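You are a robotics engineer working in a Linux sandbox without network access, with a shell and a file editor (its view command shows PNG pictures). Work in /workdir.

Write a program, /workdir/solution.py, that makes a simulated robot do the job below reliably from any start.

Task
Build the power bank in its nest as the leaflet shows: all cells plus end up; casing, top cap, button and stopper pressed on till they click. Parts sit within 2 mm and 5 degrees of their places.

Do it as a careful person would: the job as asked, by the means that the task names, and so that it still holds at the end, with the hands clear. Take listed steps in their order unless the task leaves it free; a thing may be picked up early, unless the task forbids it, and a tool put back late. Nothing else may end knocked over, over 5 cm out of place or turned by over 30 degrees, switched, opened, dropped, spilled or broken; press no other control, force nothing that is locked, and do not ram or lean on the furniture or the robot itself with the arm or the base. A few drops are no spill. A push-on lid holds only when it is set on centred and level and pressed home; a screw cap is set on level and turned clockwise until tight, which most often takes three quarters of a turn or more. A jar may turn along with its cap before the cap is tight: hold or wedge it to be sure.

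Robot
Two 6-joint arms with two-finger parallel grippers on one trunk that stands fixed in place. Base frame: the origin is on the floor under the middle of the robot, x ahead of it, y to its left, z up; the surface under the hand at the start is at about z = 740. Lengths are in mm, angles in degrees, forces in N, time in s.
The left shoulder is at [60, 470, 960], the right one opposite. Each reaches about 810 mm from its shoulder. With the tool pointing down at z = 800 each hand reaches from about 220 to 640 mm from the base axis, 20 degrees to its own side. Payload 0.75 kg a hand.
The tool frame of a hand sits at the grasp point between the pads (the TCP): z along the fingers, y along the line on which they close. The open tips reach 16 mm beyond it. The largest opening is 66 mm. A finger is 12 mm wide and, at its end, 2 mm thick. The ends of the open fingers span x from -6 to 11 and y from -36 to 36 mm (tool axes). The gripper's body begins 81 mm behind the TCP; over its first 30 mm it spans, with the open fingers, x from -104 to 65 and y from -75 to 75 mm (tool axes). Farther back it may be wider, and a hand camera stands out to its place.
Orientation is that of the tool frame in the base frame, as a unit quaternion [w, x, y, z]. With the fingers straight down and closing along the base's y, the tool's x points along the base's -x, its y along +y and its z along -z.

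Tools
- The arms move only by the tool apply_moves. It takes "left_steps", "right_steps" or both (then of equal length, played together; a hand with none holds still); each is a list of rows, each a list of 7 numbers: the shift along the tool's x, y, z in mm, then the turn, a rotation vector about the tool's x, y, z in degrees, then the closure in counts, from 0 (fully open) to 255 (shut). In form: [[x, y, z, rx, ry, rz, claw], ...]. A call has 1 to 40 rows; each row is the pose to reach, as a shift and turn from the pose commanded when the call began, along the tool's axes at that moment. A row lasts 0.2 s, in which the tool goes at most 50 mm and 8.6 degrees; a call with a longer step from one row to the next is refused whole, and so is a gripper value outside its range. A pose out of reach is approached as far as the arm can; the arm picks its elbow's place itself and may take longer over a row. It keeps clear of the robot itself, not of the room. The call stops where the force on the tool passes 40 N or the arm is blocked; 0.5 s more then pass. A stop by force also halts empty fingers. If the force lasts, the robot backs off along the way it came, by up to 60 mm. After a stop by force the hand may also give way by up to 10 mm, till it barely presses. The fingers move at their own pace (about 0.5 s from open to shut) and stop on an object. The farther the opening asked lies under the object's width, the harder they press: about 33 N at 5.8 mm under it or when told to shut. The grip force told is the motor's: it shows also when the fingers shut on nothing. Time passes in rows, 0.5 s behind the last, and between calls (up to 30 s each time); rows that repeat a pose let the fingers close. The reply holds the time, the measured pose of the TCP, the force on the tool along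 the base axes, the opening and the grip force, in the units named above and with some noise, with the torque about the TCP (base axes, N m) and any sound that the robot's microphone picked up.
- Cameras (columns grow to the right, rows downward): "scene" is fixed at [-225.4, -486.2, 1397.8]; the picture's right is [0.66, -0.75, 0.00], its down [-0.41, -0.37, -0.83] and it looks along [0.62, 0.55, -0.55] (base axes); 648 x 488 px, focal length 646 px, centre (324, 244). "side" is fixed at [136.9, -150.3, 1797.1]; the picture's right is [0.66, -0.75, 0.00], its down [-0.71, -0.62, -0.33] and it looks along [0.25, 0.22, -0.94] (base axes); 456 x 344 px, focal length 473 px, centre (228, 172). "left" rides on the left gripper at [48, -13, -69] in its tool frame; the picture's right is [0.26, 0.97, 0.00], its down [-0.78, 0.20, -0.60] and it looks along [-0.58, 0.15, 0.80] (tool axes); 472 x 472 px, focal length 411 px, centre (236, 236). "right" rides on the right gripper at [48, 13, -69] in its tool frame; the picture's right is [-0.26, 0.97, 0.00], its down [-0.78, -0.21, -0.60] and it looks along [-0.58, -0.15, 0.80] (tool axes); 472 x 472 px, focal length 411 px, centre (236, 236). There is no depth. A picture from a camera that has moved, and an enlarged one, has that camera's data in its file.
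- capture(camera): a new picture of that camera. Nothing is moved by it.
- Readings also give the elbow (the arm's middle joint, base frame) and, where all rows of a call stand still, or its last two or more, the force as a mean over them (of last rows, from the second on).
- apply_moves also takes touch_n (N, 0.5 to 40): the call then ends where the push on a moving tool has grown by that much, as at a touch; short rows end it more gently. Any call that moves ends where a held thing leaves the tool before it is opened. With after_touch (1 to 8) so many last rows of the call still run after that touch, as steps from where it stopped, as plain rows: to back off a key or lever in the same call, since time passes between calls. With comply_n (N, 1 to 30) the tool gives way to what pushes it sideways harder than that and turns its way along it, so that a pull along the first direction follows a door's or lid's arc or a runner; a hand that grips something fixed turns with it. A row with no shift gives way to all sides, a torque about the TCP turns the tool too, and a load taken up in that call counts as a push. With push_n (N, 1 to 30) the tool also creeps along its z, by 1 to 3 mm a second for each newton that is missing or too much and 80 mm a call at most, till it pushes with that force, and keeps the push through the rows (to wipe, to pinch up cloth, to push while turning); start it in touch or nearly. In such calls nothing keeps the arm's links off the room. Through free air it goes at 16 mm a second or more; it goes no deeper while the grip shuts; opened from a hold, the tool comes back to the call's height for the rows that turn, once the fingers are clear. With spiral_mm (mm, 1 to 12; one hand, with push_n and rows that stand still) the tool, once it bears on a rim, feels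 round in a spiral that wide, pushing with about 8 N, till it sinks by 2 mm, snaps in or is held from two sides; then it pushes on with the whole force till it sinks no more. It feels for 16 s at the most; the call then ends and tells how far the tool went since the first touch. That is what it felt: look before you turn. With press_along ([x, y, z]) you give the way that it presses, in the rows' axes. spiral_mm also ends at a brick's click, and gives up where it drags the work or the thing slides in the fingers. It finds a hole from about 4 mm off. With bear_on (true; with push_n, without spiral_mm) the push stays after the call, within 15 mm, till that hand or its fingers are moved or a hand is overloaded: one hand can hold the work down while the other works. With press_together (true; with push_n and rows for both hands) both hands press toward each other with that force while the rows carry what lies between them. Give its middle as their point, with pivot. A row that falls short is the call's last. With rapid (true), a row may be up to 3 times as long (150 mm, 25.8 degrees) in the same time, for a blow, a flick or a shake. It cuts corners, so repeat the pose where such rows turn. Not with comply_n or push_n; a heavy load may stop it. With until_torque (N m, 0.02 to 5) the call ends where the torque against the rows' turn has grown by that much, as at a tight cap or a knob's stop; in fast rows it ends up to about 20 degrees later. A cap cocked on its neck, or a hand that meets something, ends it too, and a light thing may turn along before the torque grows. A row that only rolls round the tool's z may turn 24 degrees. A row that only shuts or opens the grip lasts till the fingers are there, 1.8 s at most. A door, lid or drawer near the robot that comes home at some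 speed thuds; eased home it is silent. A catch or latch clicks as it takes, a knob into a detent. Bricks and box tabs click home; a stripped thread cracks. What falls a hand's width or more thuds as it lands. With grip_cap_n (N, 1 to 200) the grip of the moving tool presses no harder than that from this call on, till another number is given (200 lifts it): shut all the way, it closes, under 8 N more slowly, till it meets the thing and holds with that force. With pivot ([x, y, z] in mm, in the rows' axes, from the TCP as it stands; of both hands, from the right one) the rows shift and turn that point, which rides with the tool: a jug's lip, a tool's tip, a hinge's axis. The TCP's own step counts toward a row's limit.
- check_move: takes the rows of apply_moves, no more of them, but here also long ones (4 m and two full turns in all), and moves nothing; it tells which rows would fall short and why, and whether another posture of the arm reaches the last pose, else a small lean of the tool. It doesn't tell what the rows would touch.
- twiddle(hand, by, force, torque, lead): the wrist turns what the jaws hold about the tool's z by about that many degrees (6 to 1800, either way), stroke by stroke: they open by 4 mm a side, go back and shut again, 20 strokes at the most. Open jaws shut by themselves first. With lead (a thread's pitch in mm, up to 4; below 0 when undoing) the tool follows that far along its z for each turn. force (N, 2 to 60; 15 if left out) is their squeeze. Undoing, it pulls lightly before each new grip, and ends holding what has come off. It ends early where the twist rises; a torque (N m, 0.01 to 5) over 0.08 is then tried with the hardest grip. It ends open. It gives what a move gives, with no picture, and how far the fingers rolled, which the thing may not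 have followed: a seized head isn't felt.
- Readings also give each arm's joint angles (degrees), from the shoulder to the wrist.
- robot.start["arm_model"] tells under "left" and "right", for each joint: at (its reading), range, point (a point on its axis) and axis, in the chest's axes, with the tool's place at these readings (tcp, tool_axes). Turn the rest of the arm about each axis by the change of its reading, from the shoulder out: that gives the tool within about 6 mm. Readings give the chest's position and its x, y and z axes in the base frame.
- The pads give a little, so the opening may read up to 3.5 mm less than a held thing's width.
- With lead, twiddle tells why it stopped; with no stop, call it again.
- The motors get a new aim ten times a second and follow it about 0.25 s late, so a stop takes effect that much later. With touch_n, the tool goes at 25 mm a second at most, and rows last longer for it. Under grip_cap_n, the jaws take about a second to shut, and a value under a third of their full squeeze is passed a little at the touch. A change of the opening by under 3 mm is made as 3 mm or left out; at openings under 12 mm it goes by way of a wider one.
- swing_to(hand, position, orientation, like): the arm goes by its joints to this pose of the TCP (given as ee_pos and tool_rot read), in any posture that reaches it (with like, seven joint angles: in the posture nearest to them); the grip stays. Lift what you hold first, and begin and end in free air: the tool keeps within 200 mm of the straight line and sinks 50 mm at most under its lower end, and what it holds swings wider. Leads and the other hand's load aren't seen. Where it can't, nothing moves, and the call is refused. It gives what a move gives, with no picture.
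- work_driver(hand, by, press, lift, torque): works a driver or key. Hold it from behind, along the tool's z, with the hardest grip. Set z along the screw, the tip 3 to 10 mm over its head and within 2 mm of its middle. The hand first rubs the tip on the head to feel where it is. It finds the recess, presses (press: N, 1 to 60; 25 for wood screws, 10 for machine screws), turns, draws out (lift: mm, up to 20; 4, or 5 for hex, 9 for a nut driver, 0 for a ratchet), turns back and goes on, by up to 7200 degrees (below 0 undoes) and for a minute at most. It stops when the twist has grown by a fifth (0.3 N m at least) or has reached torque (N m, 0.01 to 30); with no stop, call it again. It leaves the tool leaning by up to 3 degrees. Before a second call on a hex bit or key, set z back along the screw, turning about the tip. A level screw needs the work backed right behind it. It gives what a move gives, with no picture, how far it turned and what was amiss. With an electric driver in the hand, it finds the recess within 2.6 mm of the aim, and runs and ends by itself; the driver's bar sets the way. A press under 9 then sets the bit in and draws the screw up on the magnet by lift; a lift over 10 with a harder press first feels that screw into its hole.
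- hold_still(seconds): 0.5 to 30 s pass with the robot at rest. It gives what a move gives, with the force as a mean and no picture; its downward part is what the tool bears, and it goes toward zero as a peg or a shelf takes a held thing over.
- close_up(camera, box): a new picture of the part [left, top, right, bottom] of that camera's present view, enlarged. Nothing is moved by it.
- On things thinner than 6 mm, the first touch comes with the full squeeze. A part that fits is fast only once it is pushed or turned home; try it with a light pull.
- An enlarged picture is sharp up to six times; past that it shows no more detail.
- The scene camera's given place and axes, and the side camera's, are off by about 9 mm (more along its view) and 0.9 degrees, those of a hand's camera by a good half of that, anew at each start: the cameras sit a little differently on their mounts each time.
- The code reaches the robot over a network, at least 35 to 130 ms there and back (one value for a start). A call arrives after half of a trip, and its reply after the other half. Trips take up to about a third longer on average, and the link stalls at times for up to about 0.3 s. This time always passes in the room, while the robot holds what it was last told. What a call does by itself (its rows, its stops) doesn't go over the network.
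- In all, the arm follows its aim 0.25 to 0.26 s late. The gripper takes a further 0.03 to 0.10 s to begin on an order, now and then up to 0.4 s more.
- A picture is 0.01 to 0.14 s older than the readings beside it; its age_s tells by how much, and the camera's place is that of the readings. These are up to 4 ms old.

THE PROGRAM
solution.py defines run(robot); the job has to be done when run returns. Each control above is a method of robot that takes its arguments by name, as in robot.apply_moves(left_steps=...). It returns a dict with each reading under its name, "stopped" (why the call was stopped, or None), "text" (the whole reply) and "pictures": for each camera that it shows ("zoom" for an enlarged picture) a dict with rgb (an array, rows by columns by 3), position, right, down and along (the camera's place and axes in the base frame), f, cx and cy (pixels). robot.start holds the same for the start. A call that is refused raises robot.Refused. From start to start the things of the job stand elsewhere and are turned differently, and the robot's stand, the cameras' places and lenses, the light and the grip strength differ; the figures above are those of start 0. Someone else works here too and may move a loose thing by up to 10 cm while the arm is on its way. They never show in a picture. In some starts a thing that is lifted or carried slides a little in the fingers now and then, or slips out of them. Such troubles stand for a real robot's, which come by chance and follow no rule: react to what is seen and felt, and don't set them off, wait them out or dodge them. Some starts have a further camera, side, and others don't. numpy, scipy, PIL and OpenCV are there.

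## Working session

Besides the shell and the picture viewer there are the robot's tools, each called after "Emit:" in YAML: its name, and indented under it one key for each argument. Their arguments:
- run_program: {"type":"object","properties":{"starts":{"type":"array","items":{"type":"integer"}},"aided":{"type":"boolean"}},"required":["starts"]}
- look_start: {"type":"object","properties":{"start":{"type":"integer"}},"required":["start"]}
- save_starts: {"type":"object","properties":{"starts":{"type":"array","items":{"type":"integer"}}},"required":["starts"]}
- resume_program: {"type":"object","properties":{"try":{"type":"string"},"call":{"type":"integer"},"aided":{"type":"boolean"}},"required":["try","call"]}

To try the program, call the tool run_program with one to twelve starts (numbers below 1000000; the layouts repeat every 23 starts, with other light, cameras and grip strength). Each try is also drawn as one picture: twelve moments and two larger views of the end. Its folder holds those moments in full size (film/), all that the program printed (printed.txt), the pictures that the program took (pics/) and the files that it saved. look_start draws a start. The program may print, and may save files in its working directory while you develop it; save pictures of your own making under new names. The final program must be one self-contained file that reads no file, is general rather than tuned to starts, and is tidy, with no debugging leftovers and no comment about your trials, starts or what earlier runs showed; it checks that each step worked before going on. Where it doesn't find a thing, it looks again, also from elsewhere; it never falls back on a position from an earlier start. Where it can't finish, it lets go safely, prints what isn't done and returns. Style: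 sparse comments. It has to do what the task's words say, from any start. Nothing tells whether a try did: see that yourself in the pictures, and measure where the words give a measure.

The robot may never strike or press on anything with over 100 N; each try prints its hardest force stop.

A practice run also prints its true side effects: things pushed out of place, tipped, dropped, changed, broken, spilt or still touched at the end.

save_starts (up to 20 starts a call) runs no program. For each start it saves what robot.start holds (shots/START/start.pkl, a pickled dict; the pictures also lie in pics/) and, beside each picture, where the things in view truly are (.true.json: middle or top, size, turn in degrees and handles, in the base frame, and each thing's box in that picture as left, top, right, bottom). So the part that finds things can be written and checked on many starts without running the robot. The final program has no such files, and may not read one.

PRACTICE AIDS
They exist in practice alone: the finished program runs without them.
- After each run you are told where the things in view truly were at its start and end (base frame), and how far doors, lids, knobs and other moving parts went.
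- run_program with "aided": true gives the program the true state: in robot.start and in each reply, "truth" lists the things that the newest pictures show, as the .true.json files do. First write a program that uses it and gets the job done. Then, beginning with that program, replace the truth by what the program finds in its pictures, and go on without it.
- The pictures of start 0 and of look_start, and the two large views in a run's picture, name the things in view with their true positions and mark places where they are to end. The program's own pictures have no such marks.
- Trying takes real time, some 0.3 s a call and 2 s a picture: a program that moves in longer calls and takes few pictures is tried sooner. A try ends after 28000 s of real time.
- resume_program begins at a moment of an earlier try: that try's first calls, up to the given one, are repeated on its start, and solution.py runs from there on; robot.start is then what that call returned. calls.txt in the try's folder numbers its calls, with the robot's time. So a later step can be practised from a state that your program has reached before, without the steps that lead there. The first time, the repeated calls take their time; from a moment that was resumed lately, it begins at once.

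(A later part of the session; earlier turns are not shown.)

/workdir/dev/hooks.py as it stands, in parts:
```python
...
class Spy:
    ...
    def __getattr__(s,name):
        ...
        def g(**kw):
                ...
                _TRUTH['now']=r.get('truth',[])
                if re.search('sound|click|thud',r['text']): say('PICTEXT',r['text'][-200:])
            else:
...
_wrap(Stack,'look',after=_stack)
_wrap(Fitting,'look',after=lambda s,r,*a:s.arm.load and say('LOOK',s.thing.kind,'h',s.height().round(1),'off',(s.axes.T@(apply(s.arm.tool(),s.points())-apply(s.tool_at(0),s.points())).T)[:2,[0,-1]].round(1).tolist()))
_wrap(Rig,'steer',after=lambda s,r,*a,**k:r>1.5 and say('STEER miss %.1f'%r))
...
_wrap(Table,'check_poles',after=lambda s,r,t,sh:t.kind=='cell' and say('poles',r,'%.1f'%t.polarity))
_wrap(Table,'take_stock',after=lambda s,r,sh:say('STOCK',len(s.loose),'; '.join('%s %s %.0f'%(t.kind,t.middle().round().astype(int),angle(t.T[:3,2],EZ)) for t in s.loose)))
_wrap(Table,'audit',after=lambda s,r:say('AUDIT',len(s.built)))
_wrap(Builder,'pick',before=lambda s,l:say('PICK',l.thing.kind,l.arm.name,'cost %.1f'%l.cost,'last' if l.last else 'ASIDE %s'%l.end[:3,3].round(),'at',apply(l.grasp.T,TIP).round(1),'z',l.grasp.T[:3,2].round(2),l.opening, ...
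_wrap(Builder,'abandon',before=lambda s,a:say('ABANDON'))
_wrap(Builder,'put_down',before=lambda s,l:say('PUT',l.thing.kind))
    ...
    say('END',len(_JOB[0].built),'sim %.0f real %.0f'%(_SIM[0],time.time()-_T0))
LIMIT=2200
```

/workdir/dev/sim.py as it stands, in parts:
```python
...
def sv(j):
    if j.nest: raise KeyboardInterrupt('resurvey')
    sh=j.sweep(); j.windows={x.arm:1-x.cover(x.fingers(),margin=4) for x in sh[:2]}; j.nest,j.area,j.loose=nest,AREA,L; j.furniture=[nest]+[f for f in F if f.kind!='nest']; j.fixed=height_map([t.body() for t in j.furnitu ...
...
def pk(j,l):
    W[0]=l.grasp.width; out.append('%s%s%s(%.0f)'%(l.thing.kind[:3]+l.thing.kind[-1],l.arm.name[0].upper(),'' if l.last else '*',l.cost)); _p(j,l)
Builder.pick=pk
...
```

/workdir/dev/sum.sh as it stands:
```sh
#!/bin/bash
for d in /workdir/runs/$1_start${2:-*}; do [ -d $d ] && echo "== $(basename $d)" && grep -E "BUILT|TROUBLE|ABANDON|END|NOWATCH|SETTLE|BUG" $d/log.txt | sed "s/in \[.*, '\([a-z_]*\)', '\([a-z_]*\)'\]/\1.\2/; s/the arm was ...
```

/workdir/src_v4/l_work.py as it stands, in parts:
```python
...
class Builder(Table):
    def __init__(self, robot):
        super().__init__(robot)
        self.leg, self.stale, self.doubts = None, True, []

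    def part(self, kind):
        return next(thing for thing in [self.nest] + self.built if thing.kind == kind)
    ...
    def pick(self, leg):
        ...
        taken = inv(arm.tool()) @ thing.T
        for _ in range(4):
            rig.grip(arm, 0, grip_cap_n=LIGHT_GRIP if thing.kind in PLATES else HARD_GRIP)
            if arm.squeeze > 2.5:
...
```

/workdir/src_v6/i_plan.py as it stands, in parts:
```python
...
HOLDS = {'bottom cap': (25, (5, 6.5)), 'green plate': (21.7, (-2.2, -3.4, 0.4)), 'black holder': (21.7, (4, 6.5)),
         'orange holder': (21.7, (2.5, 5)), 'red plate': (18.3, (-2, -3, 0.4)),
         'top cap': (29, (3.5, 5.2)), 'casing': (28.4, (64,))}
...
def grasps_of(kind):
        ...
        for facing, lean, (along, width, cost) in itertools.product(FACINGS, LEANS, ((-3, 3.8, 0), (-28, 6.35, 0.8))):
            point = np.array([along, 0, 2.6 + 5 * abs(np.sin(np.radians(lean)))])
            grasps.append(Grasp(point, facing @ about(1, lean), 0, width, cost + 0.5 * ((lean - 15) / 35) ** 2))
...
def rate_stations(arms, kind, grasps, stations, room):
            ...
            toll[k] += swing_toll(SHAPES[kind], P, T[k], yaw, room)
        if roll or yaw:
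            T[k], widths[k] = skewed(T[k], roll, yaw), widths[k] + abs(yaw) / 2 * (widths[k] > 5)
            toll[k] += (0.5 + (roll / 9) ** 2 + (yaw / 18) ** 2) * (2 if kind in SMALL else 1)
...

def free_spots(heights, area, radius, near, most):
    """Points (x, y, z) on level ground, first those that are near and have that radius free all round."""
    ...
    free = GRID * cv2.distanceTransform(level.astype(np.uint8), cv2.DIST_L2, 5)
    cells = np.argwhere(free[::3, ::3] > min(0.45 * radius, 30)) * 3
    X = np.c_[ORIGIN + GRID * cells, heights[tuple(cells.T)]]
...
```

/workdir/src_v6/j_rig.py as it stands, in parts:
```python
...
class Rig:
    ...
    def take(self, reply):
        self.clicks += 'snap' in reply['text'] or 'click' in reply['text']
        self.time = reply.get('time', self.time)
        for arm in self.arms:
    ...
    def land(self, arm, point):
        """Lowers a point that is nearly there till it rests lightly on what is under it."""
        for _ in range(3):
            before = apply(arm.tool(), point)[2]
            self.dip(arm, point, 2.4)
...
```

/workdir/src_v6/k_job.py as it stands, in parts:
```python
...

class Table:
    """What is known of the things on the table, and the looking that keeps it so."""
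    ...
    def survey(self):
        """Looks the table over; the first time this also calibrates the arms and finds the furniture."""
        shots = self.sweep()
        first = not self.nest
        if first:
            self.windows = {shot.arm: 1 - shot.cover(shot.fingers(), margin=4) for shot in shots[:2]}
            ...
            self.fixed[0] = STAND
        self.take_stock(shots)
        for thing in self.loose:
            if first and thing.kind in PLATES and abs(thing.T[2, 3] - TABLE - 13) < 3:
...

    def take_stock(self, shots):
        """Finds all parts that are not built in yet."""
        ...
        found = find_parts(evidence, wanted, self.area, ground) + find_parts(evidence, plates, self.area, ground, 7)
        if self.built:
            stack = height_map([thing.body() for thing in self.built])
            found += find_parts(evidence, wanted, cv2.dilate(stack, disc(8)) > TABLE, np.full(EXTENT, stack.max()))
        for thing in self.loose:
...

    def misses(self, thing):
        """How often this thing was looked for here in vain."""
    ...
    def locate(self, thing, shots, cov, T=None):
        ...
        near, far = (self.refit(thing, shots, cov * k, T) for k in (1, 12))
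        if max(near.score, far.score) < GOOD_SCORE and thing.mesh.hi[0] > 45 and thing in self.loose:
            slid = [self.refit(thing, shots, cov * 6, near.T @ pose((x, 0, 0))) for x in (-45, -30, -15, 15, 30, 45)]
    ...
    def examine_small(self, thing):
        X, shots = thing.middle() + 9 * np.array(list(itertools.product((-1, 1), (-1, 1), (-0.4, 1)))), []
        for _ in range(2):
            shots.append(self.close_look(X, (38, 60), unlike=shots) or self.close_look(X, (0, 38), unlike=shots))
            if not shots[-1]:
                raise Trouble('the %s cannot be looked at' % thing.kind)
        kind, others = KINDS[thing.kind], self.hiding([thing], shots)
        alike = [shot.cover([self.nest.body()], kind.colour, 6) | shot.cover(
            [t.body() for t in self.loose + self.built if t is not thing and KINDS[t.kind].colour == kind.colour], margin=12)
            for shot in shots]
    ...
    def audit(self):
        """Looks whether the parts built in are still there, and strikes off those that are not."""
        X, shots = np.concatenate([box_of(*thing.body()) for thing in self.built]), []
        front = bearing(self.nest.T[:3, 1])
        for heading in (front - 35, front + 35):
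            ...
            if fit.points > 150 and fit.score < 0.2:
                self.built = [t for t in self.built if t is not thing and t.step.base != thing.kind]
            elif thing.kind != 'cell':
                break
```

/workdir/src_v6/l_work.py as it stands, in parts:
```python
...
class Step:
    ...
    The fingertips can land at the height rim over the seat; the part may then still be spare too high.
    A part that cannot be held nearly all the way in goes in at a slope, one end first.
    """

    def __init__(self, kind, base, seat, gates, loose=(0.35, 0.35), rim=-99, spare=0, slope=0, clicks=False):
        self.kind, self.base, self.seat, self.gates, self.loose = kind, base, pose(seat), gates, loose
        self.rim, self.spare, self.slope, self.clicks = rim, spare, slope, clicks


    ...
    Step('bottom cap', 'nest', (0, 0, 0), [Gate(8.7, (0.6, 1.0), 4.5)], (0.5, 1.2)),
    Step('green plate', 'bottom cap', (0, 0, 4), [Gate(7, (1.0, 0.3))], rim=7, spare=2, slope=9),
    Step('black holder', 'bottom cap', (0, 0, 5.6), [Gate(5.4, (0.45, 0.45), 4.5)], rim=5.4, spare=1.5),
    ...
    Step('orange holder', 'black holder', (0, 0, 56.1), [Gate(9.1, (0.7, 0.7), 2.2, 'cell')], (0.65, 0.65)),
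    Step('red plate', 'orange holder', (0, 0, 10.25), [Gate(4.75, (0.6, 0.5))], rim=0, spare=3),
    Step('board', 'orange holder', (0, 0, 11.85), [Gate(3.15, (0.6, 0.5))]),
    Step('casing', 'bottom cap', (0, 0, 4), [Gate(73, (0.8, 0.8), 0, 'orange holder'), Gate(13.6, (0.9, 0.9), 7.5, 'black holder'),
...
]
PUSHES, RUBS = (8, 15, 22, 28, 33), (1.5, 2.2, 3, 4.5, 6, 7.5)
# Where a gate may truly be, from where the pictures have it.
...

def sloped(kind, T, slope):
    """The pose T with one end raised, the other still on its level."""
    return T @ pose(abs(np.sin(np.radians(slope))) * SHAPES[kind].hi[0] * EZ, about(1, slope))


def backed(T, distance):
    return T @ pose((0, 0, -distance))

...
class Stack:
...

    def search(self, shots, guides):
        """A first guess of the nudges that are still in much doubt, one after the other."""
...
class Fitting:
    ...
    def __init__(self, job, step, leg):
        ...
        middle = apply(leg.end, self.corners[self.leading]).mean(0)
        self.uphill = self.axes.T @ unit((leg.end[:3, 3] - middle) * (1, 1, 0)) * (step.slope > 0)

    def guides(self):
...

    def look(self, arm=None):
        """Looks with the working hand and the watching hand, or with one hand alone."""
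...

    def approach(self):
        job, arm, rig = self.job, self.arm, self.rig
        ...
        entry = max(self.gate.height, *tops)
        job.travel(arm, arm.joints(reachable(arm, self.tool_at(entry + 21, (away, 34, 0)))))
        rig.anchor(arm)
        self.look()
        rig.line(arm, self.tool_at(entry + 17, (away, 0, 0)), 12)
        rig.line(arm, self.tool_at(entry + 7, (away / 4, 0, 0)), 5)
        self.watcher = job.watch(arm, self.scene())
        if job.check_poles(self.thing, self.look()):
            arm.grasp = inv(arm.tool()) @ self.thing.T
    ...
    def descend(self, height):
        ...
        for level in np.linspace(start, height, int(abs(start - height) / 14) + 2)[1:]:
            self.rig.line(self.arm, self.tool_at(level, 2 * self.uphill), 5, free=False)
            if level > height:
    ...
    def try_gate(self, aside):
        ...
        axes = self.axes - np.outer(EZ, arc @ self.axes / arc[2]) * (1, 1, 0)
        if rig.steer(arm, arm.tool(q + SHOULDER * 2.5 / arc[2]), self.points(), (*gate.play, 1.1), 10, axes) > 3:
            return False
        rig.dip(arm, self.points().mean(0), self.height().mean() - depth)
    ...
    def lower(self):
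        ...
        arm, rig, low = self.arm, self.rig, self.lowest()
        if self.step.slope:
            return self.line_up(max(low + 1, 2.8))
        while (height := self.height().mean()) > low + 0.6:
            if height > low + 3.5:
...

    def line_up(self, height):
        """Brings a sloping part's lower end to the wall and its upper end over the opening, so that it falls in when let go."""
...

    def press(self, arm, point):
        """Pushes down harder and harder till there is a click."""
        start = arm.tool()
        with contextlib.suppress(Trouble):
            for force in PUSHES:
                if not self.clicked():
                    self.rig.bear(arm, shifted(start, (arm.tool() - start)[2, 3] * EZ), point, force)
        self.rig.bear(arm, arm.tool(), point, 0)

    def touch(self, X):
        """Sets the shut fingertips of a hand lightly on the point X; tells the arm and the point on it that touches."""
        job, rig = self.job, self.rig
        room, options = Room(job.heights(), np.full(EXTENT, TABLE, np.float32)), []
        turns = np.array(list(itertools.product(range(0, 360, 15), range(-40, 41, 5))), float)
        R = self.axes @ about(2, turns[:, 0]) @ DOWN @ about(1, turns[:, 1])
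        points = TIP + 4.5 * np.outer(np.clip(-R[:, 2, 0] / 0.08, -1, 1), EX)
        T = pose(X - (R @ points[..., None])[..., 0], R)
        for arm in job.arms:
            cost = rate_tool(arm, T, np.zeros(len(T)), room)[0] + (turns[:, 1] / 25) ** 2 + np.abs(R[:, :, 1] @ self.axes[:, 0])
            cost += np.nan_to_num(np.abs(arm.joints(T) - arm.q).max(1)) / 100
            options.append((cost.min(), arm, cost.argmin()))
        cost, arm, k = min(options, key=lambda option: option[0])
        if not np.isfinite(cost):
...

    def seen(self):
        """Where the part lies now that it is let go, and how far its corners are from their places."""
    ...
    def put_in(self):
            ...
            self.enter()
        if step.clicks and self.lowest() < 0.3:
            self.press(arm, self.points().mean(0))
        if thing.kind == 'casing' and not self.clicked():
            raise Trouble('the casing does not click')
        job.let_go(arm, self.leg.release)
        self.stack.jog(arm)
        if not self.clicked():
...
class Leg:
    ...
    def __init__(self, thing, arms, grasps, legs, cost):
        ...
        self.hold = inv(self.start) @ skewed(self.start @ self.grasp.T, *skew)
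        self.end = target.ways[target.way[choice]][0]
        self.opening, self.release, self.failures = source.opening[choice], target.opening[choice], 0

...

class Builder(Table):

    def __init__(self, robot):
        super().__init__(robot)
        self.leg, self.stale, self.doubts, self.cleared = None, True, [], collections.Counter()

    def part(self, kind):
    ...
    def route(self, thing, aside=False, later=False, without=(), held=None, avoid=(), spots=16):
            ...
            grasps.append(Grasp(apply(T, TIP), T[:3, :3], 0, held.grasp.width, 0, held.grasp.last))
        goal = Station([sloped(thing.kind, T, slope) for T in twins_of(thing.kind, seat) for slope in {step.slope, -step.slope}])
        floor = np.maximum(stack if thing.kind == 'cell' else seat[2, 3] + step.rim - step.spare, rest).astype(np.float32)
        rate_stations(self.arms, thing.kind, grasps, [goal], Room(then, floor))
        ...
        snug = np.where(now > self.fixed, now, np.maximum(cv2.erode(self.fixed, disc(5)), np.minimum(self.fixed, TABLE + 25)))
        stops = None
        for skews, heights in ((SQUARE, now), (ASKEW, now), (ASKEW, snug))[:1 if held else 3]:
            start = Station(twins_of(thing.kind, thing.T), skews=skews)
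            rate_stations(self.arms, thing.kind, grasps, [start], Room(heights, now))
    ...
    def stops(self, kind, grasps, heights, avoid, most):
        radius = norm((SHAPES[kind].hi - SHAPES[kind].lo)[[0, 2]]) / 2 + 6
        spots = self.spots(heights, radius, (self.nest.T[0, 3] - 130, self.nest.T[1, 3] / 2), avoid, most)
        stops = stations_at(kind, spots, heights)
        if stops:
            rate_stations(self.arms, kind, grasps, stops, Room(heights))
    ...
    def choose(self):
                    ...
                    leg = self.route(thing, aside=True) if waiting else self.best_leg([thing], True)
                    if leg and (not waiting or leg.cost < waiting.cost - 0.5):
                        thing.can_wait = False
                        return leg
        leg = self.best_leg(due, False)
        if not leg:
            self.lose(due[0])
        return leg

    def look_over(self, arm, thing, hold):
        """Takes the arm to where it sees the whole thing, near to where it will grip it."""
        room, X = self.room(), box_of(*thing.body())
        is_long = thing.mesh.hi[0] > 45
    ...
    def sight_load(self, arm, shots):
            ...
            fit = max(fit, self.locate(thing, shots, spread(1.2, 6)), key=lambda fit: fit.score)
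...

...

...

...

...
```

```bash
cd /workdir; cat > tmp/e1.py <<'EOF'
exec(open('/workdir/dev/ed.py').read())
# sounds, landing
sub('j_rig.py',"        self.clicks += 'snap' in reply['text'] or 'click' in reply['text']\n",
"        self.clicks += reply['text'].count('snap') - reply['text'].count('pop')\n")
sub('j_rig.py',"""        for _ in range(3):
            before = apply""","""        for _ in range(4):
            before = apply""")
# grasps
sub('i_plan.py',"'red plate': (18.3, (-2, -3, 0.4))","'red plate': (18.3, (-1.8, 0.4))")
sub('i_plan.py',"np.array([along, 0, 2.6 + 5 * abs","np.array([along, 0, 4.2 + 5 * abs")
sub('i_plan.py',"""        if roll or yaw:
""","""        if roll and kind in HOLDS:
            toll[k] += [2.0 * (apply(grasp.T, TIP)[2] + abs(roll) / 3 > SHAPES[kind].hi[2] - 2) for grasp in grasps]
        if roll or yaw:
""")
# table
sub('k_job.py',"< GOOD_SCORE and thing.mesh.hi[0] > 45","< GOOD_SCORE + 0.15 and thing.mesh.hi[0] > 45")
sub('k_job.py',"""        shots = self.sweep()
        first = not self.nest
""","""        missing = self.audit() if self.built else []
        shots, first = self.sweep(), not self.nest
""")
sub('k_job.py',"        self.take_stock(shots)\n","        self.take_stock(shots, missing)\n")
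cut('k_job.py',"    def take_stock(self, shots):","    def misses(",'''    def take_stock(self, shots, missing):
        """Finds all parts that are not built in yet; one that is missing from the stack is struck off if it turns up elsewhere."""
        present = [thing for thing in self.built if thing not in missing]
        wanted, evidence = lacking(present), Evidence(shots, self.nest, self.furniture, present)
        ground, plates = np.minimum(self.fixed, TABLE + 6), [name for name in wanted if name in PLATES]
        found = find_parts(evidence, wanted, self.area, ground) + find_parts(evidence, plates, self.area, ground, 7)
        if present:
            stack = height_map([thing.body() for thing in present])
            found += find_parts(evidence, wanted, cv2.dilate(stack, disc(8)) > TABLE, np.full(EXTENT, stack.max()))
        for thing in self.loose:
            fit = self.refit(thing, best_shots(shots, *thing.body(), 4), spread(1.5, 1))
            found.append((0.14 if fit.points < 30 else 0.9 * fit.score * (fit.score > 0.35), thing))
        found = [(worth * 0.6 ** self.misses(thing), thing) for worth, thing in found]
        strays = [thing for thing in choose_parts(found, wanted, present) if all(
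            norm(thing.middle() - other.middle()) > 4 for other in missing)]
        for thing in missing:
            surplus = sum(stray.kind == thing.kind for stray in strays) > lacking(self.built)[thing.kind]
            if surplus and all(other.step.base != thing.kind for other in self.built):
                self.built.remove(thing)
        self.loose = [next((old for old in self.loose if same_place(old, thing)), thing)
                      for thing in choose_parts(found, lacking(self.built), self.built)]

''')
sub('k_job.py',"class Table:",'''def lacking(things):
    """How many parts of each kind there are besides these."""
    return collections.Counter({name: kind.count for name, kind in KINDS.items()}) - collections.Counter(t.kind for t in things)


class Table:''')
sub('k_job.py','"""Looks whether the parts built in are still there, and strikes off those that are not."""','"""The parts last built in that are not to be seen in their places."""')
sub('k_job.py',"""        X, shots = np.concatenate([box_of(*thing.body()) for thing in self.built]), []
""","""        X, shots, missing = np.concatenate([box_of(*thing.body()) for thing in self.built]), [], []
""")
sub('k_job.py',"""                self.built = [t for t in self.built if t is not thing and t.step.base != thing.kind]
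            elif thing.kind != 'cell':
                break
""","""                missing.append(thing)
            elif thing.kind != 'cell':
                break
        return missing
""")
sub('l_work.py',"""            if self.built:
                self.audit()
            self.survey()""","""            self.survey()""")
# steps
sub('l_work.py',"    A part that cannot be held nearly all the way in goes in at a slope, one end first.\n",
"    A flat part goes in at a slope (a turn about its own axes), one end or one long edge first.\n")
sub('l_work.py',"spare=0, slope=0, clicks=False","spare=0, slope=(0, 0, 0), clicks=False")
sub('l_work.py',"rim, spare, slope, clicks\n","rim, spare, np.array(slope, float), clicks\n")
sub('l_work.py',"spare=2, slope=9)","spare=2, slope=(0, 9, 0))")
sub('l_work.py',"[Gate(4.75, (0.6, 0.5))], rim=0, spare=3)","[Gate(4.75, (0.55, 1.3))], rim=0, spare=4.6, slope=(14, 0, 0))")
sub('l_work.py',"[Gate(3.15, (0.6, 0.5))])","[Gate(3.15, (0.55, 1.3))], slope=(12, 0, 0))")
cut('l_work.py',"def sloped(","def backed(",'''def sloped(kind, T, slope):
    """The pose T with one side raised, the other still on its level."""
    R = rot(slope)
    return T @ pose(np.abs(R[2, :2]) @ SHAPES[kind].hi[:2] * EZ, R)


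''')
sub('l_work.py',"""        goal = Station([sloped(thing.kind, T, slope) for T in twins_of(thing.kind, seat) for slope in {step.slope, -step.slope}])
""","""        slopes = (step.slope, -step.slope)[:1 + step.slope.any()]
        goal = Station([sloped(thing.kind, T, slope) for T in twins_of(thing.kind, seat) for slope in slopes])
""")
sub('l_work.py',"""* (1, 1, 0)) * (step.slope > 0)
""","""* (1, 1, 0)) * step.slope.any()
        self.rise = np.ptp(level)
""")
s=open('/workdir/src/l_work.py').read().replace("2 * self.uphill","INSET * self.uphill"); open('/workdir/src/l_work.py','w').write(s)
sub('l_work.py',"PUSHES, RUBS =","INSET = 2.5  # how far inside its gate the lower side of a sloping part comes down\nPUSHES, RUBS =")
sub('l_work.py',"""        if rig.steer(arm, arm.tool(q + SHOULDER * 2.5 / arc[2]), self.points(), (*gate.play, 1.1), 10, axes) > 3:
""","""        tolerance = np.where(self.leading[:, None], (*gate.play, 1.1), (9, 1.4, self.rise / 3.5))
        if rig.steer(arm, arm.tool(q + SHOULDER * 2.5 / arc[2]), apply(arm.grasp, self.corners), tolerance, 10, axes) > 3:
""")
sub('l_work.py',"""        if self.step.slope:
            return self.line_up(max(low + 1, 2.8))
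""","""        if self.step.slope[0]:
            return self.slide(min(low + 0.8, 3.3))
        if self.step.slope[1]:
            return self.line_up(max(low + 1, 2.8))
""")
sub('l_work.py',"    def line_up(self, height):",'''    def slide(self, height):
        """Moves a sloping part sideways till its lower edge has met the posts, so that it falls in when let go."""
        goal = self.tool_at(height, -1.3 * self.uphill)
        self.rig.line(self.arm, goal, 1.5, free=False)
        return self.rig.steer(self.arm, goal, self.points(), (1.5, 0.7, 1), 3, self.axes) < 4

    def line_up(self, height):''')
# looking
sub('l_work.py',"    def search(self, shots, guides):",'''    def loosen(self):
        """Forgets how the parts lie within their play."""
        self.mean[:self.LOAD] = 0
        self.cov += 3 * self.free

    def search(self, shots, guides):''')
cut('l_work.py',"    def look(self, arm=None):","    def approach(",'''    def look(self, arm=None, clear=False):
        """Looks with the working hand and the watching hand, or with one hand alone; clear: nothing touches the stack."""
        shots = [self.rig.shot(arm or self.arm)]
        if self.watcher and not arm:
            shots.append(self.rig.shot(self.watcher, self.scene()))
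        for _ in range(2):
            found = self.stack.look(shots, self.guides())
            if len(shots) < 2 or len(found) < 100 or found.mean() > 0.12:
                return shots
            self.stack.loosen()
        if clear:
            raise Lost('the %s is not in its place' % self.guides()[0].kind)
        return shots

''')
sub('l_work.py',"self.tool_at(entry + 21, (away, 34, 0))","self.tool_at(entry + 21, (away, -32, 0))")
sub('l_work.py',"job.check_poles(self.thing, self.look())","job.check_poles(self.thing, self.look(clear=True))")
sub('l_work.py',"""                rig.anchor(arm)
            self.look()
""","""                rig.anchor(arm)
            self.stack.jog(arm)
            self.look(clear=gate is self.step.gates[0])
""")
# pressing
cut('l_work.py',"    def press(self, arm, point):","    def seen(",'''    def press(self, arm, point):
        """Pushes down harder and harder till there is a click, then eases off."""
        start = arm.tool()
        with contextlib.suppress(Trouble):
            for force in PUSHES:
                if not self.clicked():
                    self.rig.bear(arm, shifted(start, (arm.tool() - start)[2, 3] * EZ), point, force)
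        self.rig.bear(arm, arm.tool(), point, 3)

    def touch(self, X):
        """Sets the shut fingertips of a hand lightly on the point X; tells the arm and the point on it that touches."""
        job = self.job
        cost, arm, T, point = job.fingertip([X], self.axes, Room(job.heights(), np.full(EXTENT, TABLE, np.float32)))
        if not np.isfinite(cost):
            raise Trouble('out of reach')
        job.hover(arm, T)
        self.look(arm)
        job.set_on(arm, T, point)
        self.stack.jog(arm)
        return arm, point

''')
sub('l_work.py',"""        if step.clicks and self.lowest() < 0.3:
            self.press(arm, self.points().mean(0))
        if thing.kind == 'casing' and not self.clicked():
            raise Trouble('the casing does not click')
        job.let_go(arm, self.leg.release)
""","""        for _ in range(2):
            if thing.kind == 'casing' and not self.clicked():
                self.press(arm, self.points().mean(0))
        if thing.kind == 'casing' and not self.clicked():
            raise Trouble('the casing does not click')
        job.let_go(arm, self.leg.release, push_on=thing.kind == 'casing')
""")
sub('l_work.py','''    def let_go(self, arm, opening):
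        """Eases off any push, opens the fingers and backs away; the load is a loose thing again."""''','''    def let_go(self, arm, opening, push_on=False):
        """Opens the fingers, with or without a push, and backs away; the load is a loose thing again."""''')
sub('l_work.py',"""        self.rig.grip(arm, arm.opening)
        arm.load = None
        self.loose.append(thing)
        self.rig.grip(arm, opening)
""","""        if not push_on:
            self.rig.grip(arm, arm.opening)
        arm.load = None
        self.loose.append(thing)
        self.rig.grip(arm, opening, push_on)
""")
# raking
sub('l_work.py',"    def withdraw(self, arm):",'''    def fingertip(self, path, axes, room):
        """The best way to take the shut fingertips along a path: its cost, the arm, the first tool pose and the point that touches."""
        turns, options = np.array(list(itertools.product(range(0, 360, 15), range(-55, 56, 5))), float), []
        R = about(2, bearing(axes[:, 0]) + turns[:, 0]) @ DOWN @ about(1, turns[:, 1])
        points = TIP + 4.5 * np.outer(np.clip(-R[:, 2, 0] / 0.08, -1, 1), EX)
        T = pose(np.array(path)[:, None] - (R @ points[..., None])[..., 0], R)
        for arm in self.arms:
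            cost = rate_tool(arm, T, np.zeros(T.shape[:2]), room)[0].max(0) + (turns[:, 1] / 25) ** 2 + np.abs(R[:, :, 1] @ axes[:, 0])
            cost += np.nan_to_num(np.abs(arm.joints(T[0]) - arm.q).max(1)) / 100
            options.append((cost.min(), arm, T[0, cost.argmin()], points[cost.argmin()]))
        return min(options, key=lambda option: option[0])

    def hover(self, arm, T):
        arm.opening = 66
        self.travel(arm, arm.joints(reachable(arm, shifted(T, 18 * EZ))))
        self.rig.anchor(arm)

    def set_on(self, arm, T, point):
        """Shuts the fingers and lowers a point on them onto what lies under it at the tool pose T."""
        rig, q = self.rig, arm.joints(T)
        over = arm.tool(q + SHOULDER * 4.8 / arm.motion(q, point[None])[0, 2, 1])
        rig.grip(arm, 0, grip_cap_n=HARD_GRIP)
        rig.line(arm, over, 5)
        rig.steer(arm, over, point[None], (0.7, 0.7, 1), 6)
        rig.land(arm, point)

    def rake(self, thing, *legs):
        """Drags a long part to a better place under a fingertip, unless one of the legs grips it squarely; tells whether it did."""
        if (any(leg and not leg.askew for leg in legs) or thing.mesh.hi[0] < 45 or self.raked[thing.kind] > 2
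                or self.in_nest(thing) or box_of(*thing.body())[:, 2].max() > TABLE + 45):
            return False
        room = self.room([thing])
        drags = list(drags_of(thing, room))
        stations = [Station(twins_of(thing.kind, T), norm(end - start) / 80) for start, end, T in drags]
        if stations:
            rate_stations(self.arms, thing.kind, grasps_of(thing.kind), stations, room)
        for k in np.argsort([station.cost.min() for station in stations])[:25]:
            start, end, moved = drags[k]
            cost, arm, T, point = self.fingertip([start, (start + end) / 2, end], thing.T[:3, :3], room)
            if np.isfinite(cost + stations[k].cost.min()):
                self.raked[thing.kind] += 1
                self.hover(arm, T)
                self.set_on(arm, T, point)
                self.rig.dip(arm, point, 3.5)
                thing.T, self.stale = moved, True
                self.rig.line(arm, shifted(arm.tool(), end - start - 3.5 * EZ), 4, free=False)
                self.rig.line(arm, shifted(arm.tool(), 25 * EZ), 6, free=False)
                return True
        return False

    def withdraw(self, arm):''')
sub('l_work.py',"class Builder(Table):",'''def drags_of(thing, room):
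    """The ways to drag a long part by one end over free ground: from where, to where, and how it then lies as it trails."""
    points = box_points(*zip(thing.mesh.lo, thing.mesh.hi), 15)
    sunk = min(room.over(room.tight, thing.T, points), 0)
    for end, heading in itertools.product((-1, 1), range(-100, 101, 20)):
        ahead = end * unit(thing.T[:3, 0] * (1, 1, 0))
        start = np.r_[(thing.middle() + 40 * ahead)[:2], box_of(*thing.body())[:, 2].max()]
        for distance in range(15, 91, 15):
            turn = heading - 2 * np.degrees(np.arctan(np.tan(np.radians(heading / 2)) * np.exp(-distance / 65)))
            stop = start + distance * about(2, heading) @ ahead
            T = pose(stop, about(2, turn)) @ pose(-start) @ thing.T
            if room.over(room.tight, T, points) < max(sunk, -8) - 2:
                break
            yield start, stop, T


class Builder(Table):''')
sub('l_work.py',"""        self.leg, self.stale, self.doubts, self.cleared = None, True, [], collections.Counter()
""","""        self.leg, self.stale, self.doubts = None, True, []
        self.cleared, self.raked = collections.Counter(), collections.Counter()
""")
sub('l_work.py',"""        self.end = target.ways[target.way[choice]][0]
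""","""        self.end, self.askew = target.ways[target.way[choice]][0], any(skew)
""")
sub('l_work.py',"""                    if leg and (not waiting or leg.cost < waiting.cost - 0.5):
                        thing.can_wait = False
                        return leg
        leg = self.best_leg(due, False)
        if not leg:
""","""                    if leg and (not waiting or leg.cost < waiting.cost - 0.5):
                        thing.can_wait = False
                        return None if self.rake(thing, leg) else leg
                    if self.rake(thing, waiting):
                        thing.can_wait = False
                        return None
        leg = self.best_leg(due, False)
        if self.rake(due[0], leg):
            return None
        if not leg:
""")
sub('l_work.py',"""        else:
            leg = self.choose()
            with shunning""","""        elif leg := self.choose():
            with shunning""")
sub('l_work.py',"""or the part whose turn it is.\"\"\"""","""or the part whose turn it is.

        None if a part had to be raked first.
        \"\"\"""")
# plates are put down over the edge of a mat
sub('l_work.py',"""        spots = self.spots(heights, radius, (self.nest.T[0, 3] - 130, self.nest.T[1, 3] / 2), avoid, most)
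        stops = stations_at(kind, spots, heights)
""","""        near = self.nest.T[0, 3] - 130, self.nest.T[1, 3] / 2
        spots = self.spots(heights, radius, near, avoid, most // (1 + (kind in THIN)))
        if kind in THIN:
            # With one end over the edge of a mat, a thin plate is easy to take again.
            rims = (self.fixed > TABLE + 3) & (cv2.erode(self.fixed, disc(10)) < TABLE + 1)
            spots += free_spots(heights, self.area & rims, 26, near, most)
        stops = stations_at(kind, spots, heights)
""")
sub('l_work.py',"""        stops = None
        for skews""","""        sunk = np.clip(self.fixed[cell_of(thing.T[:3, 3])] - thing.T[2, 3], 0, 2) * (thing.kind in THIN)
        stops, lying = None, twins_of(thing.kind, shifted(thing.T, sunk * EZ))
        for skews""")
sub('l_work.py',"Station(twins_of(thing.kind, thing.T), skews=skews)","Station(lying, skews=skews)")
# the cell in the hand
sub('l_work.py',"""        if fit.points > 60 and fit.score < 0.17:
""","""        if thing.kind == 'cell' and len(shots) > 1 and fit.score < 0.55:
            top = apply(fit.T, 60 * EZ)
            tilted = [pose(top, rot(tilt * arm.tool()[:3, 1])) @ pose(-top) @ fit.T for tilt in (-9, -4.5, 4.5, 9)]
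            fit = max([fit] + [self.refit(thing, shots, cov, T) for T in tilted], key=lambda fit: fit.score)
        if fit.points > 60 and fit.score < 0.17:
""")
# the watcher avoids the working hand
sub('l_work.py',"""            sight = X.mean(0) - (arm.tool(q) @ arm.lens())[:, :3, 3]
            cost = (norm(sight) / 150 +""","""            sight = X.mean(0) - (arm.tool(q) @ arm.lens())[:, :3, 3]
            rays, hand = unit(sight[:, None] + X - X.mean(0)), apply(worker.tool(), HAND_BALLS[4:, :3]) - X[:, None]
            hidden = (norm(np.cross(rays[:, :, None], hand)) < 0.8 * HAND_BALLS[4:, 3]).any(-1).mean(-1)
            cost = (2 * hidden + norm(sight) / 150 +""")
s=open('/workdir/dev/hooks.py').read()
s=s.replace("after=lambda s,r,sh:say('STOCK'","after=lambda s,r,*a:say('STOCK'").replace("say('AUDIT',len(s.built))","say('AUDIT',len(s.built),[t.kind for t in r])")
s=s.replace("_wrap(Fitting,'look',after=lambda s,r,*a:","_wrap(Fitting,'look',after=lambda s,r,*a,**k:").replace("'sound|click|thud'","'heard|sound|click|thud|snap|pop'")
s=s.replace("_wrap(Builder,'abandon'","_wrap(Builder,'rake',after=lambda s,r,t,*a:r and say('RAKED',t.kind,told(t.T,t.mesh)))\n_wrap(Stack,'loosen',before=lambda s:say('LOOSEN'))\n_wrap(Builder,'abandon'")
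open('/workdir/dev/hooks.py','w').write(s)
s=open('/workdir/dev/sim.py').read()
s=s.replace("    if j.nest: raise KeyboardInterrupt('resurvey')","    if j.nest and j.raked and not any(o[0]=='!' for o in out): out.append('RAKE%s'%dict(j.raked)); return\n    if j.nest: raise KeyboardInterrupt('resurvey')")
s=s.replace("'' if l.last else '*'","('' if l.last else '*')+'~'*l.askew")
open('/workdir/dev/sim.py','w').write(s)
EOF
python3 tmp/e1.py && sed -i 's/BUILT|TROUBLE|ABANDON|END|NOWATCH|SETTLE|BUG/BUILT|TROUBLE|ABANDON|END|NOWATCH|SETTLE|BUG|RAKED/' dev/sum.sh; head -12 dev/lib.py; (for s in 20 15 12 17; do echo $s; done) | OMP_NUM_THREADS=1 timeout 400 xargs -P2 -n1 python3 dev/sim.py 2>&1 | sed 's/ cel[a-z]*[LR]([0-9]*)//g' | tail -30 | cut -c1-400
```

```text
import glob,pickle,time,sys,os,json
for _f in sorted(glob.glob('/workdir/src/*.py')): exec(compile(open(_f).read(),_f,'exec'))
np.set_printoptions(precision=2,suppress=True,linewidth=200)
def load(n): return pickle.load(open('/workdir/tmp/'+n+'.pkl','rb'))
def overlay(view,bodies,others=(),sc=2,g=0.6,crop=True,pad=15,size=None):
    X,u,n,st,_=visible_edges(view,list(bodies),list(others),1500)
    im=np.ascontiguousarray(view.rgb[...,::-1]); im=(255*(im/255.)**g).astype(np.uint8)
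    lo=np.zeros(2,int)
    if crop and len(u):
        lo=np.maximum(u.min(0)-pad,0).astype(int); hi=np.minimum(u.max(0)+pad,view.size).astype(int); im=im[lo[1]:hi[1],lo[0]:hi[0]]
    if size: sc=size/max(im.shape[:2])
    im=cv2.resize(im,None,fx=sc,fy=sc,interpolation=cv2.INTER_CUBIC)
20 RAKE{'black holder': 1} RAKE{'black holder': 1, 'casing': 1} botpL*(7) botpR(4) greeL*(18) greeR(11) blarR(5) orarR(4) redeR(3) boadR(3) casgL*(12) casgR*(7) casgR(3) toppR(3) butnR(3) storR(6) | calls 409 sim 765 pics 184 cpu 56
15 cellL*(5) RAKE{'bottom cap': 1} botpL(3) greeL(3) blarL(3) cellR*(5) cellR*(5) orarL(3) RAKE{'bottom cap': 1, 'red plate': 1} RAKE{'bottom cap': 1, 'red plate': 2} RAKE{'bottom cap': 1, 'red plate': 3} redeL~(9) boadL(5) casgL*(7) casgL(3) toppL(3) butnR(5) storL*(14) storL(6) | calls 465 sim 853 pics 192 cpu 67
12 botpL(3) greeL(3) blarL(4) orarL(4) redeR(5) boadR(6) casgL*(6) casgL(3) toppR*(6) toppL(3) butnL(3) storL(3) | calls 362 sim 676 pics 174 cpu 31
17 botpL(3) greeL(3) blarL(3) cellR*(5) orarL(3) redeR(5) boadL(5) casgL*(6) casgL(3) toppL(3) butnL*(10) butnL(3) storR*(12) storL(3) | calls 416 sim 753 pics 186 cpu 51
```

```bash
cd /workdir; cat > tmp/e2.py <<'EOF'
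exec(open('/workdir/dev/ed.py').read())
sub('l_work.py',"target.ways[target.way[choice]][0], any(skew)","target.ways[target.way[choice]][0], norm(np.divide(skew, (9, 18))) > 1.45")
sub('l_work.py',"""        if (any(leg and not leg.askew for leg in legs) or thing.mesh.hi[0] < 45 or self.raked[thing.kind] > 2
                or self.in_nest(thing) or box_of(*thing.body())[:, 2].max() > TABLE + 45):
            return False
""","""        low, high = np.sort(box_of(*thing.body())[:, 2])[[0, -1]] - TABLE
        if leg and not leg.askew or thing.mesh.hi[0] < 45 or self.raked[thing.kind] > 2 or low > 10 or high > 45 or self.in_nest(thing):
            return False
""")
sub('l_work.py',"def rake(self, thing, *legs):","def rake(self, thing, leg):")
sub('l_work.py',"unless one of the legs grips it squarely","unless the leg grips it well")
EOF
python3 tmp/e2.py; cat > tmp/t1.py <<'EOF'
exec(open('/workdir/dev/st.py').read())
j=restore('runs/035_start66/st/0111.pkl'); j.raked=collections.Counter()
t=next(t for t in j.loose if t.kind=='green plate')
print([(f.kind,f.T[:3,3].round(),bearing(f.T[:3,0]).round()) for f in j.furniture])
h=j.heights([t]); rims=(j.fixed>TABLE+3)&(cv2.erode(j.fixed,disc(10))<TABLE+1)
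sp=free_spots(h,j.area&rims,26,(410,-12),16); print(np.array(sp))
G=grasps_of('green plate'); st=stations_at('green plate',sp,h); print(len(st))
rate_stations(j.arms,'green plate',G,st,Room(h)); n=len(G)
for s in st:
    l,r=s.cost[:n],s.cost[n:]
    if l.min()+r.min()<16: print(s.ways[0][0][:3,3],bearing(s.ways[0][0][:3,0]).round(),'%.1f %.1f'%(l.min(),r.min()),apply(G[l.argmin()].T,TIP),apply(G[r.argmin()].T,TIP))
EOF
OMP_NUM_THREADS=1 timeout 200 python3 tmp/t1.py | head -60
```

```text
[('nest', array([543., -26., 750.]), np.float64(-90.0)), ('cell mat', array([ 496., -266.,  740.]), np.float64(-87.0)), ('narrow mat', array([486., 226., 740.]), np.float64(-88.0)), ('leaflet', array([692., -28., 740.]), np.float64(-90.0)), ('box', array([ 754., -420.,  740.]), np.float64(-87.0))]
[]
0Traceback (most recent call last):
  File "/workdir/tmp/t1.py", line 8, in <module>
    rate_stations(j.arms,'green plate',G,st,Room(h)); n=len(G)
    ~~~~~~~~~~~~~^^^^^^^^^^^^^^^^^^^^^^^^^^^^^^^^^^^
  File "/workdir/src/i_plan.py", line 206, in rate_stations
    T = np.array([P for P, _ in ways])[:, None] @ np.array([grasp.T for grasp in grasps])
        ~~~~~~~~~~~~~~~~~~~~~~~~~~~~~~~~~~~~~~~~^~~~~~~~~~~~~~~~~~~~~~~~~~~~~~~~~~~~~~~~~
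ValueError: matmul: Input operand 1 has a mismatch in its core dimension 0, with gufunc signature (n?,k),(k,m?)->(n?,m?) (size 4 is different from 1)
```

```bash
cd /workdir; cat > tmp/e3.py <<'EOF'
exec(open('/workdir/dev/ed.py').read())
sub('i_plan.py',"def free_spots(heights, area, radius, near, most):","def free_spots(heights, area, radius, near, most, among=True):")
sub('i_plan.py',"np.argwhere(free[::3, ::3] > min(0.45 * radius, 30)) * 3","np.argwhere((among & (free > min(0.45 * radius, 30)))[::3, ::3]) * 3")
sub('l_work.py',"free_spots(heights, self.area & rims, 26, near, most)","free_spots(heights, self.area, 22, near, most, rims)")
EOF
python3 tmp/e3.py; sed -i 's/free_spots(h,j.area&rims,26,(410,-12),16)/free_spots(h,j.area,22,(410,-12),16,rims)/' tmp/t1.py; OMP_NUM_THREADS=1 timeout 200 python3 tmp/t1.py | head -60
```

```text
[('nest', array([543., -26., 750.]), np.float64(-90.0)), ('cell mat', array([ 496., -266.,  740.]), np.float64(-87.0)), ('narrow mat', array([486., 226., 740.]), np.float64(-88.0)), ('leaflet', array([692., -28., 740.]), np.float64(-90.0)), ('box', array([ 754., -420.,  740.]), np.float64(-87.0))]
[[ 450. -184.  746.]
 [ 396.  164.  746.]
 [ 396. -184.  746.]
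 [ 456.  164.  746.]
 [ 498. -178.  746.]
 [ 360.  206.  746.]
 [ 576. -178.  746.]
 [ 360. -238.  746.]
 [ 426.  284.  746.]
 [ 618.  164.  746.]
 [ 528.  284.  746.]
 [ 372. -334.  746.]
 [ 582. -346.  746.]]
46
[396. 164. 746.] 90.0 1.4 4.2 [26.    0.   -1.33] [-38.     0.     1.01]
[ 396. -184.  746.] 105.0 3.3 1.4 [38.    0.    1.01] [26.    0.   -0.91]
[ 396. -184.  746.] 120.0 2.9 1.5 [-38.     0.     1.01] [-38.     0.    -1.33]
[ 396. -184.  746.] 135.0 3.7 2.5 [38.    0.    1.01] [-38.    0.    0.3]
[456. 164. 746.] 45.0 3.2 5.2 [38.   0.   0.3] [38.    0.    1.34]
[360. 206. 746.] 60.0 2.6 7.3 [0.  0.  0.4] [38.    0.    3.61]
[360. 206. 746.] 75.0 2.6 7.2 [0.  0.  0.4] [38.    0.    3.61]
```

```bash
cd /workdir; (for s in 20 15 8 14 5 7; do echo $s; done) | OMP_NUM_THREADS=1 timeout 500 xargs -P2 -n1 python3 dev/sim.py 2>&1 | sed 's/ cel[a-z]*[LR]([0-9]*)//g' | tail -30 | cut -c1-400; dev/b.sh; python3 -c "import ast;ast.parse(open('solution.py').read())"
```

```text
    ~~~~~~~~~^^^^^
  File "/workdir/dev/sim.py", line 49, in pk
    W[0]=l.grasp.width; out.append('%s%s%s(%.0f)'%(l.thing.kind[:3]+l.thing.kind[-1],l.arm.name[0].upper(),('' if l.last else '*')+'~'*l.askew,l.cost)); _p(j,l)
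                                                                                                                                   ~~~^~~~~~~~
TypeError: can't multiply sequence by non-int of type 'numpy.bool'
8 !TypeError("can't multiply sequence by non-int of type 'numpy.bool'")['adv', 'advance', 'pk'] ABORT | calls 15 sim 43 pics 19 cpu 11
Traceback (most recent call last):
  File "/workdir/dev/sim.py", line 53, in adv
    try: _a(j)
         ~~^^^
  File "/workdir/src/l_work.py", line 880, in advance
    self.pick(leg)
    ~~~~~~~~~^^^^^
  File "/workdir/dev/sim.py", line 49, in pk
    W[0]=l.grasp.width; out.append('%s%s%s(%.0f)'%(l.thing.kind[:3]+l.thing.kind[-1],l.arm.name[0].upper(),('' if l.last else '*')+'~'*l.askew,l.cost)); _p(j,l)
                                                                                                                                   ~~~^~~~~~~~
TypeError: can't multiply sequence by non-int of type 'numpy.bool'
5 !TypeError("can't multiply sequence by non-int of type 'numpy.bool'")['adv', 'advance', 'pk'] ABORT | calls 14 sim 36 pics 17 cpu 3
Traceback (most recent call last):
  File "/workdir/dev/sim.py", line 53, in adv
    try: _a(j)
         ~~^^^
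  File "/workdir/src/l_work.py", line 880, in advance
    self.pick(leg)
    ~~~~~~~~~^^^^^
  File "/workdir/dev/sim.py", line 49, in pk
    W[0]=l.grasp.width; out.append('%s%s%s(%.0f)'%(l.thing.kind[:3]+l.thing.kind[-1],l.arm.name[0].upper(),('' if l.last else '*')+'~'*l.askew,l.cost)); _p(j,l)
                                                                                                                                   ~~~^~~~~~~~
TypeError: can't multiply sequence by non-int of type 'numpy.bool'
7 !TypeError("can't multiply sequence by non-int of type 'numpy.bool'")['adv', 'advance', 'pk'] ABORT | calls 16 sim 40 pics 19 cpu 10
2947 solution.py
```

```bash
cd /workdir; sed -i "s/'~'\*l.askew/'~'*int(l.askew)/" dev/sim.py; (for s in 20 15 8 14 5 7; do echo $s; done) | OMP_NUM_THREADS=1 timeout 500 xargs -P2 -n1 python3 dev/sim.py 2>&1 | sed 's/ cel[a-z]*[LR]([0-9]*)//g' | tail -30 | cut -c1-400
```

```text
20 RAKE{'black holder': 1} botpL*(7) botpR(4) greeL*(14) greeR(5) blarR(5) orarR(4) redeR(3) boadR(3) casgL*(14) casgR*(7) casgR(3) toppR(3) butnR(3) storR(6) | calls 400 sim 756 pics 184 cpu 52
15 cellL*(5) botpL(4) greeL(3) blarL(3) cellR*(5) cellR*(5) orarL(3) redeL(7) boadL(5) casgL*(7) casgL(3) toppL(3) butnR(5) storL*(14) storL(6) | calls 437 sim 810 pics 192 cpu 57
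8 storR*(22) cellR*(10) botpL(4) greeL(4) blarL(5) cellR~(8) orarR(3) redeR(3) boadR(3) casgL*(8) casgR(3) toppR(3) butnR(3) storR*(13) storR(5) | calls 399 sim 753 pics 188 cpu 44
14 storR*(10) botpR(3) greeL(4) blarL(5) cellR*(7) cellR*(7) orarL(3) redeR(3) boadR(3) casgL*(6) casgR(3) toppR(3) butnR(3) storR(3) | calls 410 sim 724 pics 188 cpu 42
5 storL*(7) botpL(3) greeL(3) blarL(3) orarL(3) redeR(4) boadR(4) casgL*(5) casgL(3) toppR(6) butnR*(8) butnR(3) storL(3) | calls 379 sim 687 pics 182 cpu 22
7 storL*(7) casgL*(7) botpL(3) greeL(3) blarL(3) cellR*(7) orarL(3) redeR(4) boadR(4) casgL(3) toppR*(5) toppL(3) butnL(3) storL(3) | calls 418 sim 738 pics 186 cpu 41
```

```bash
cd /workdir; sed -i 's/^LIMIT=2200/LIMIT=2300/' dev/hooks.py; rm -rf src_v7; cp -r src src_v7; dev/b.sh; python3 -c "import ast;ast.parse(open('solution.py').read())"; df -h /workdir | tail -1
```

```text
2947 solution.py
/dev/vda        252G  9.4G   72G  12% /
```

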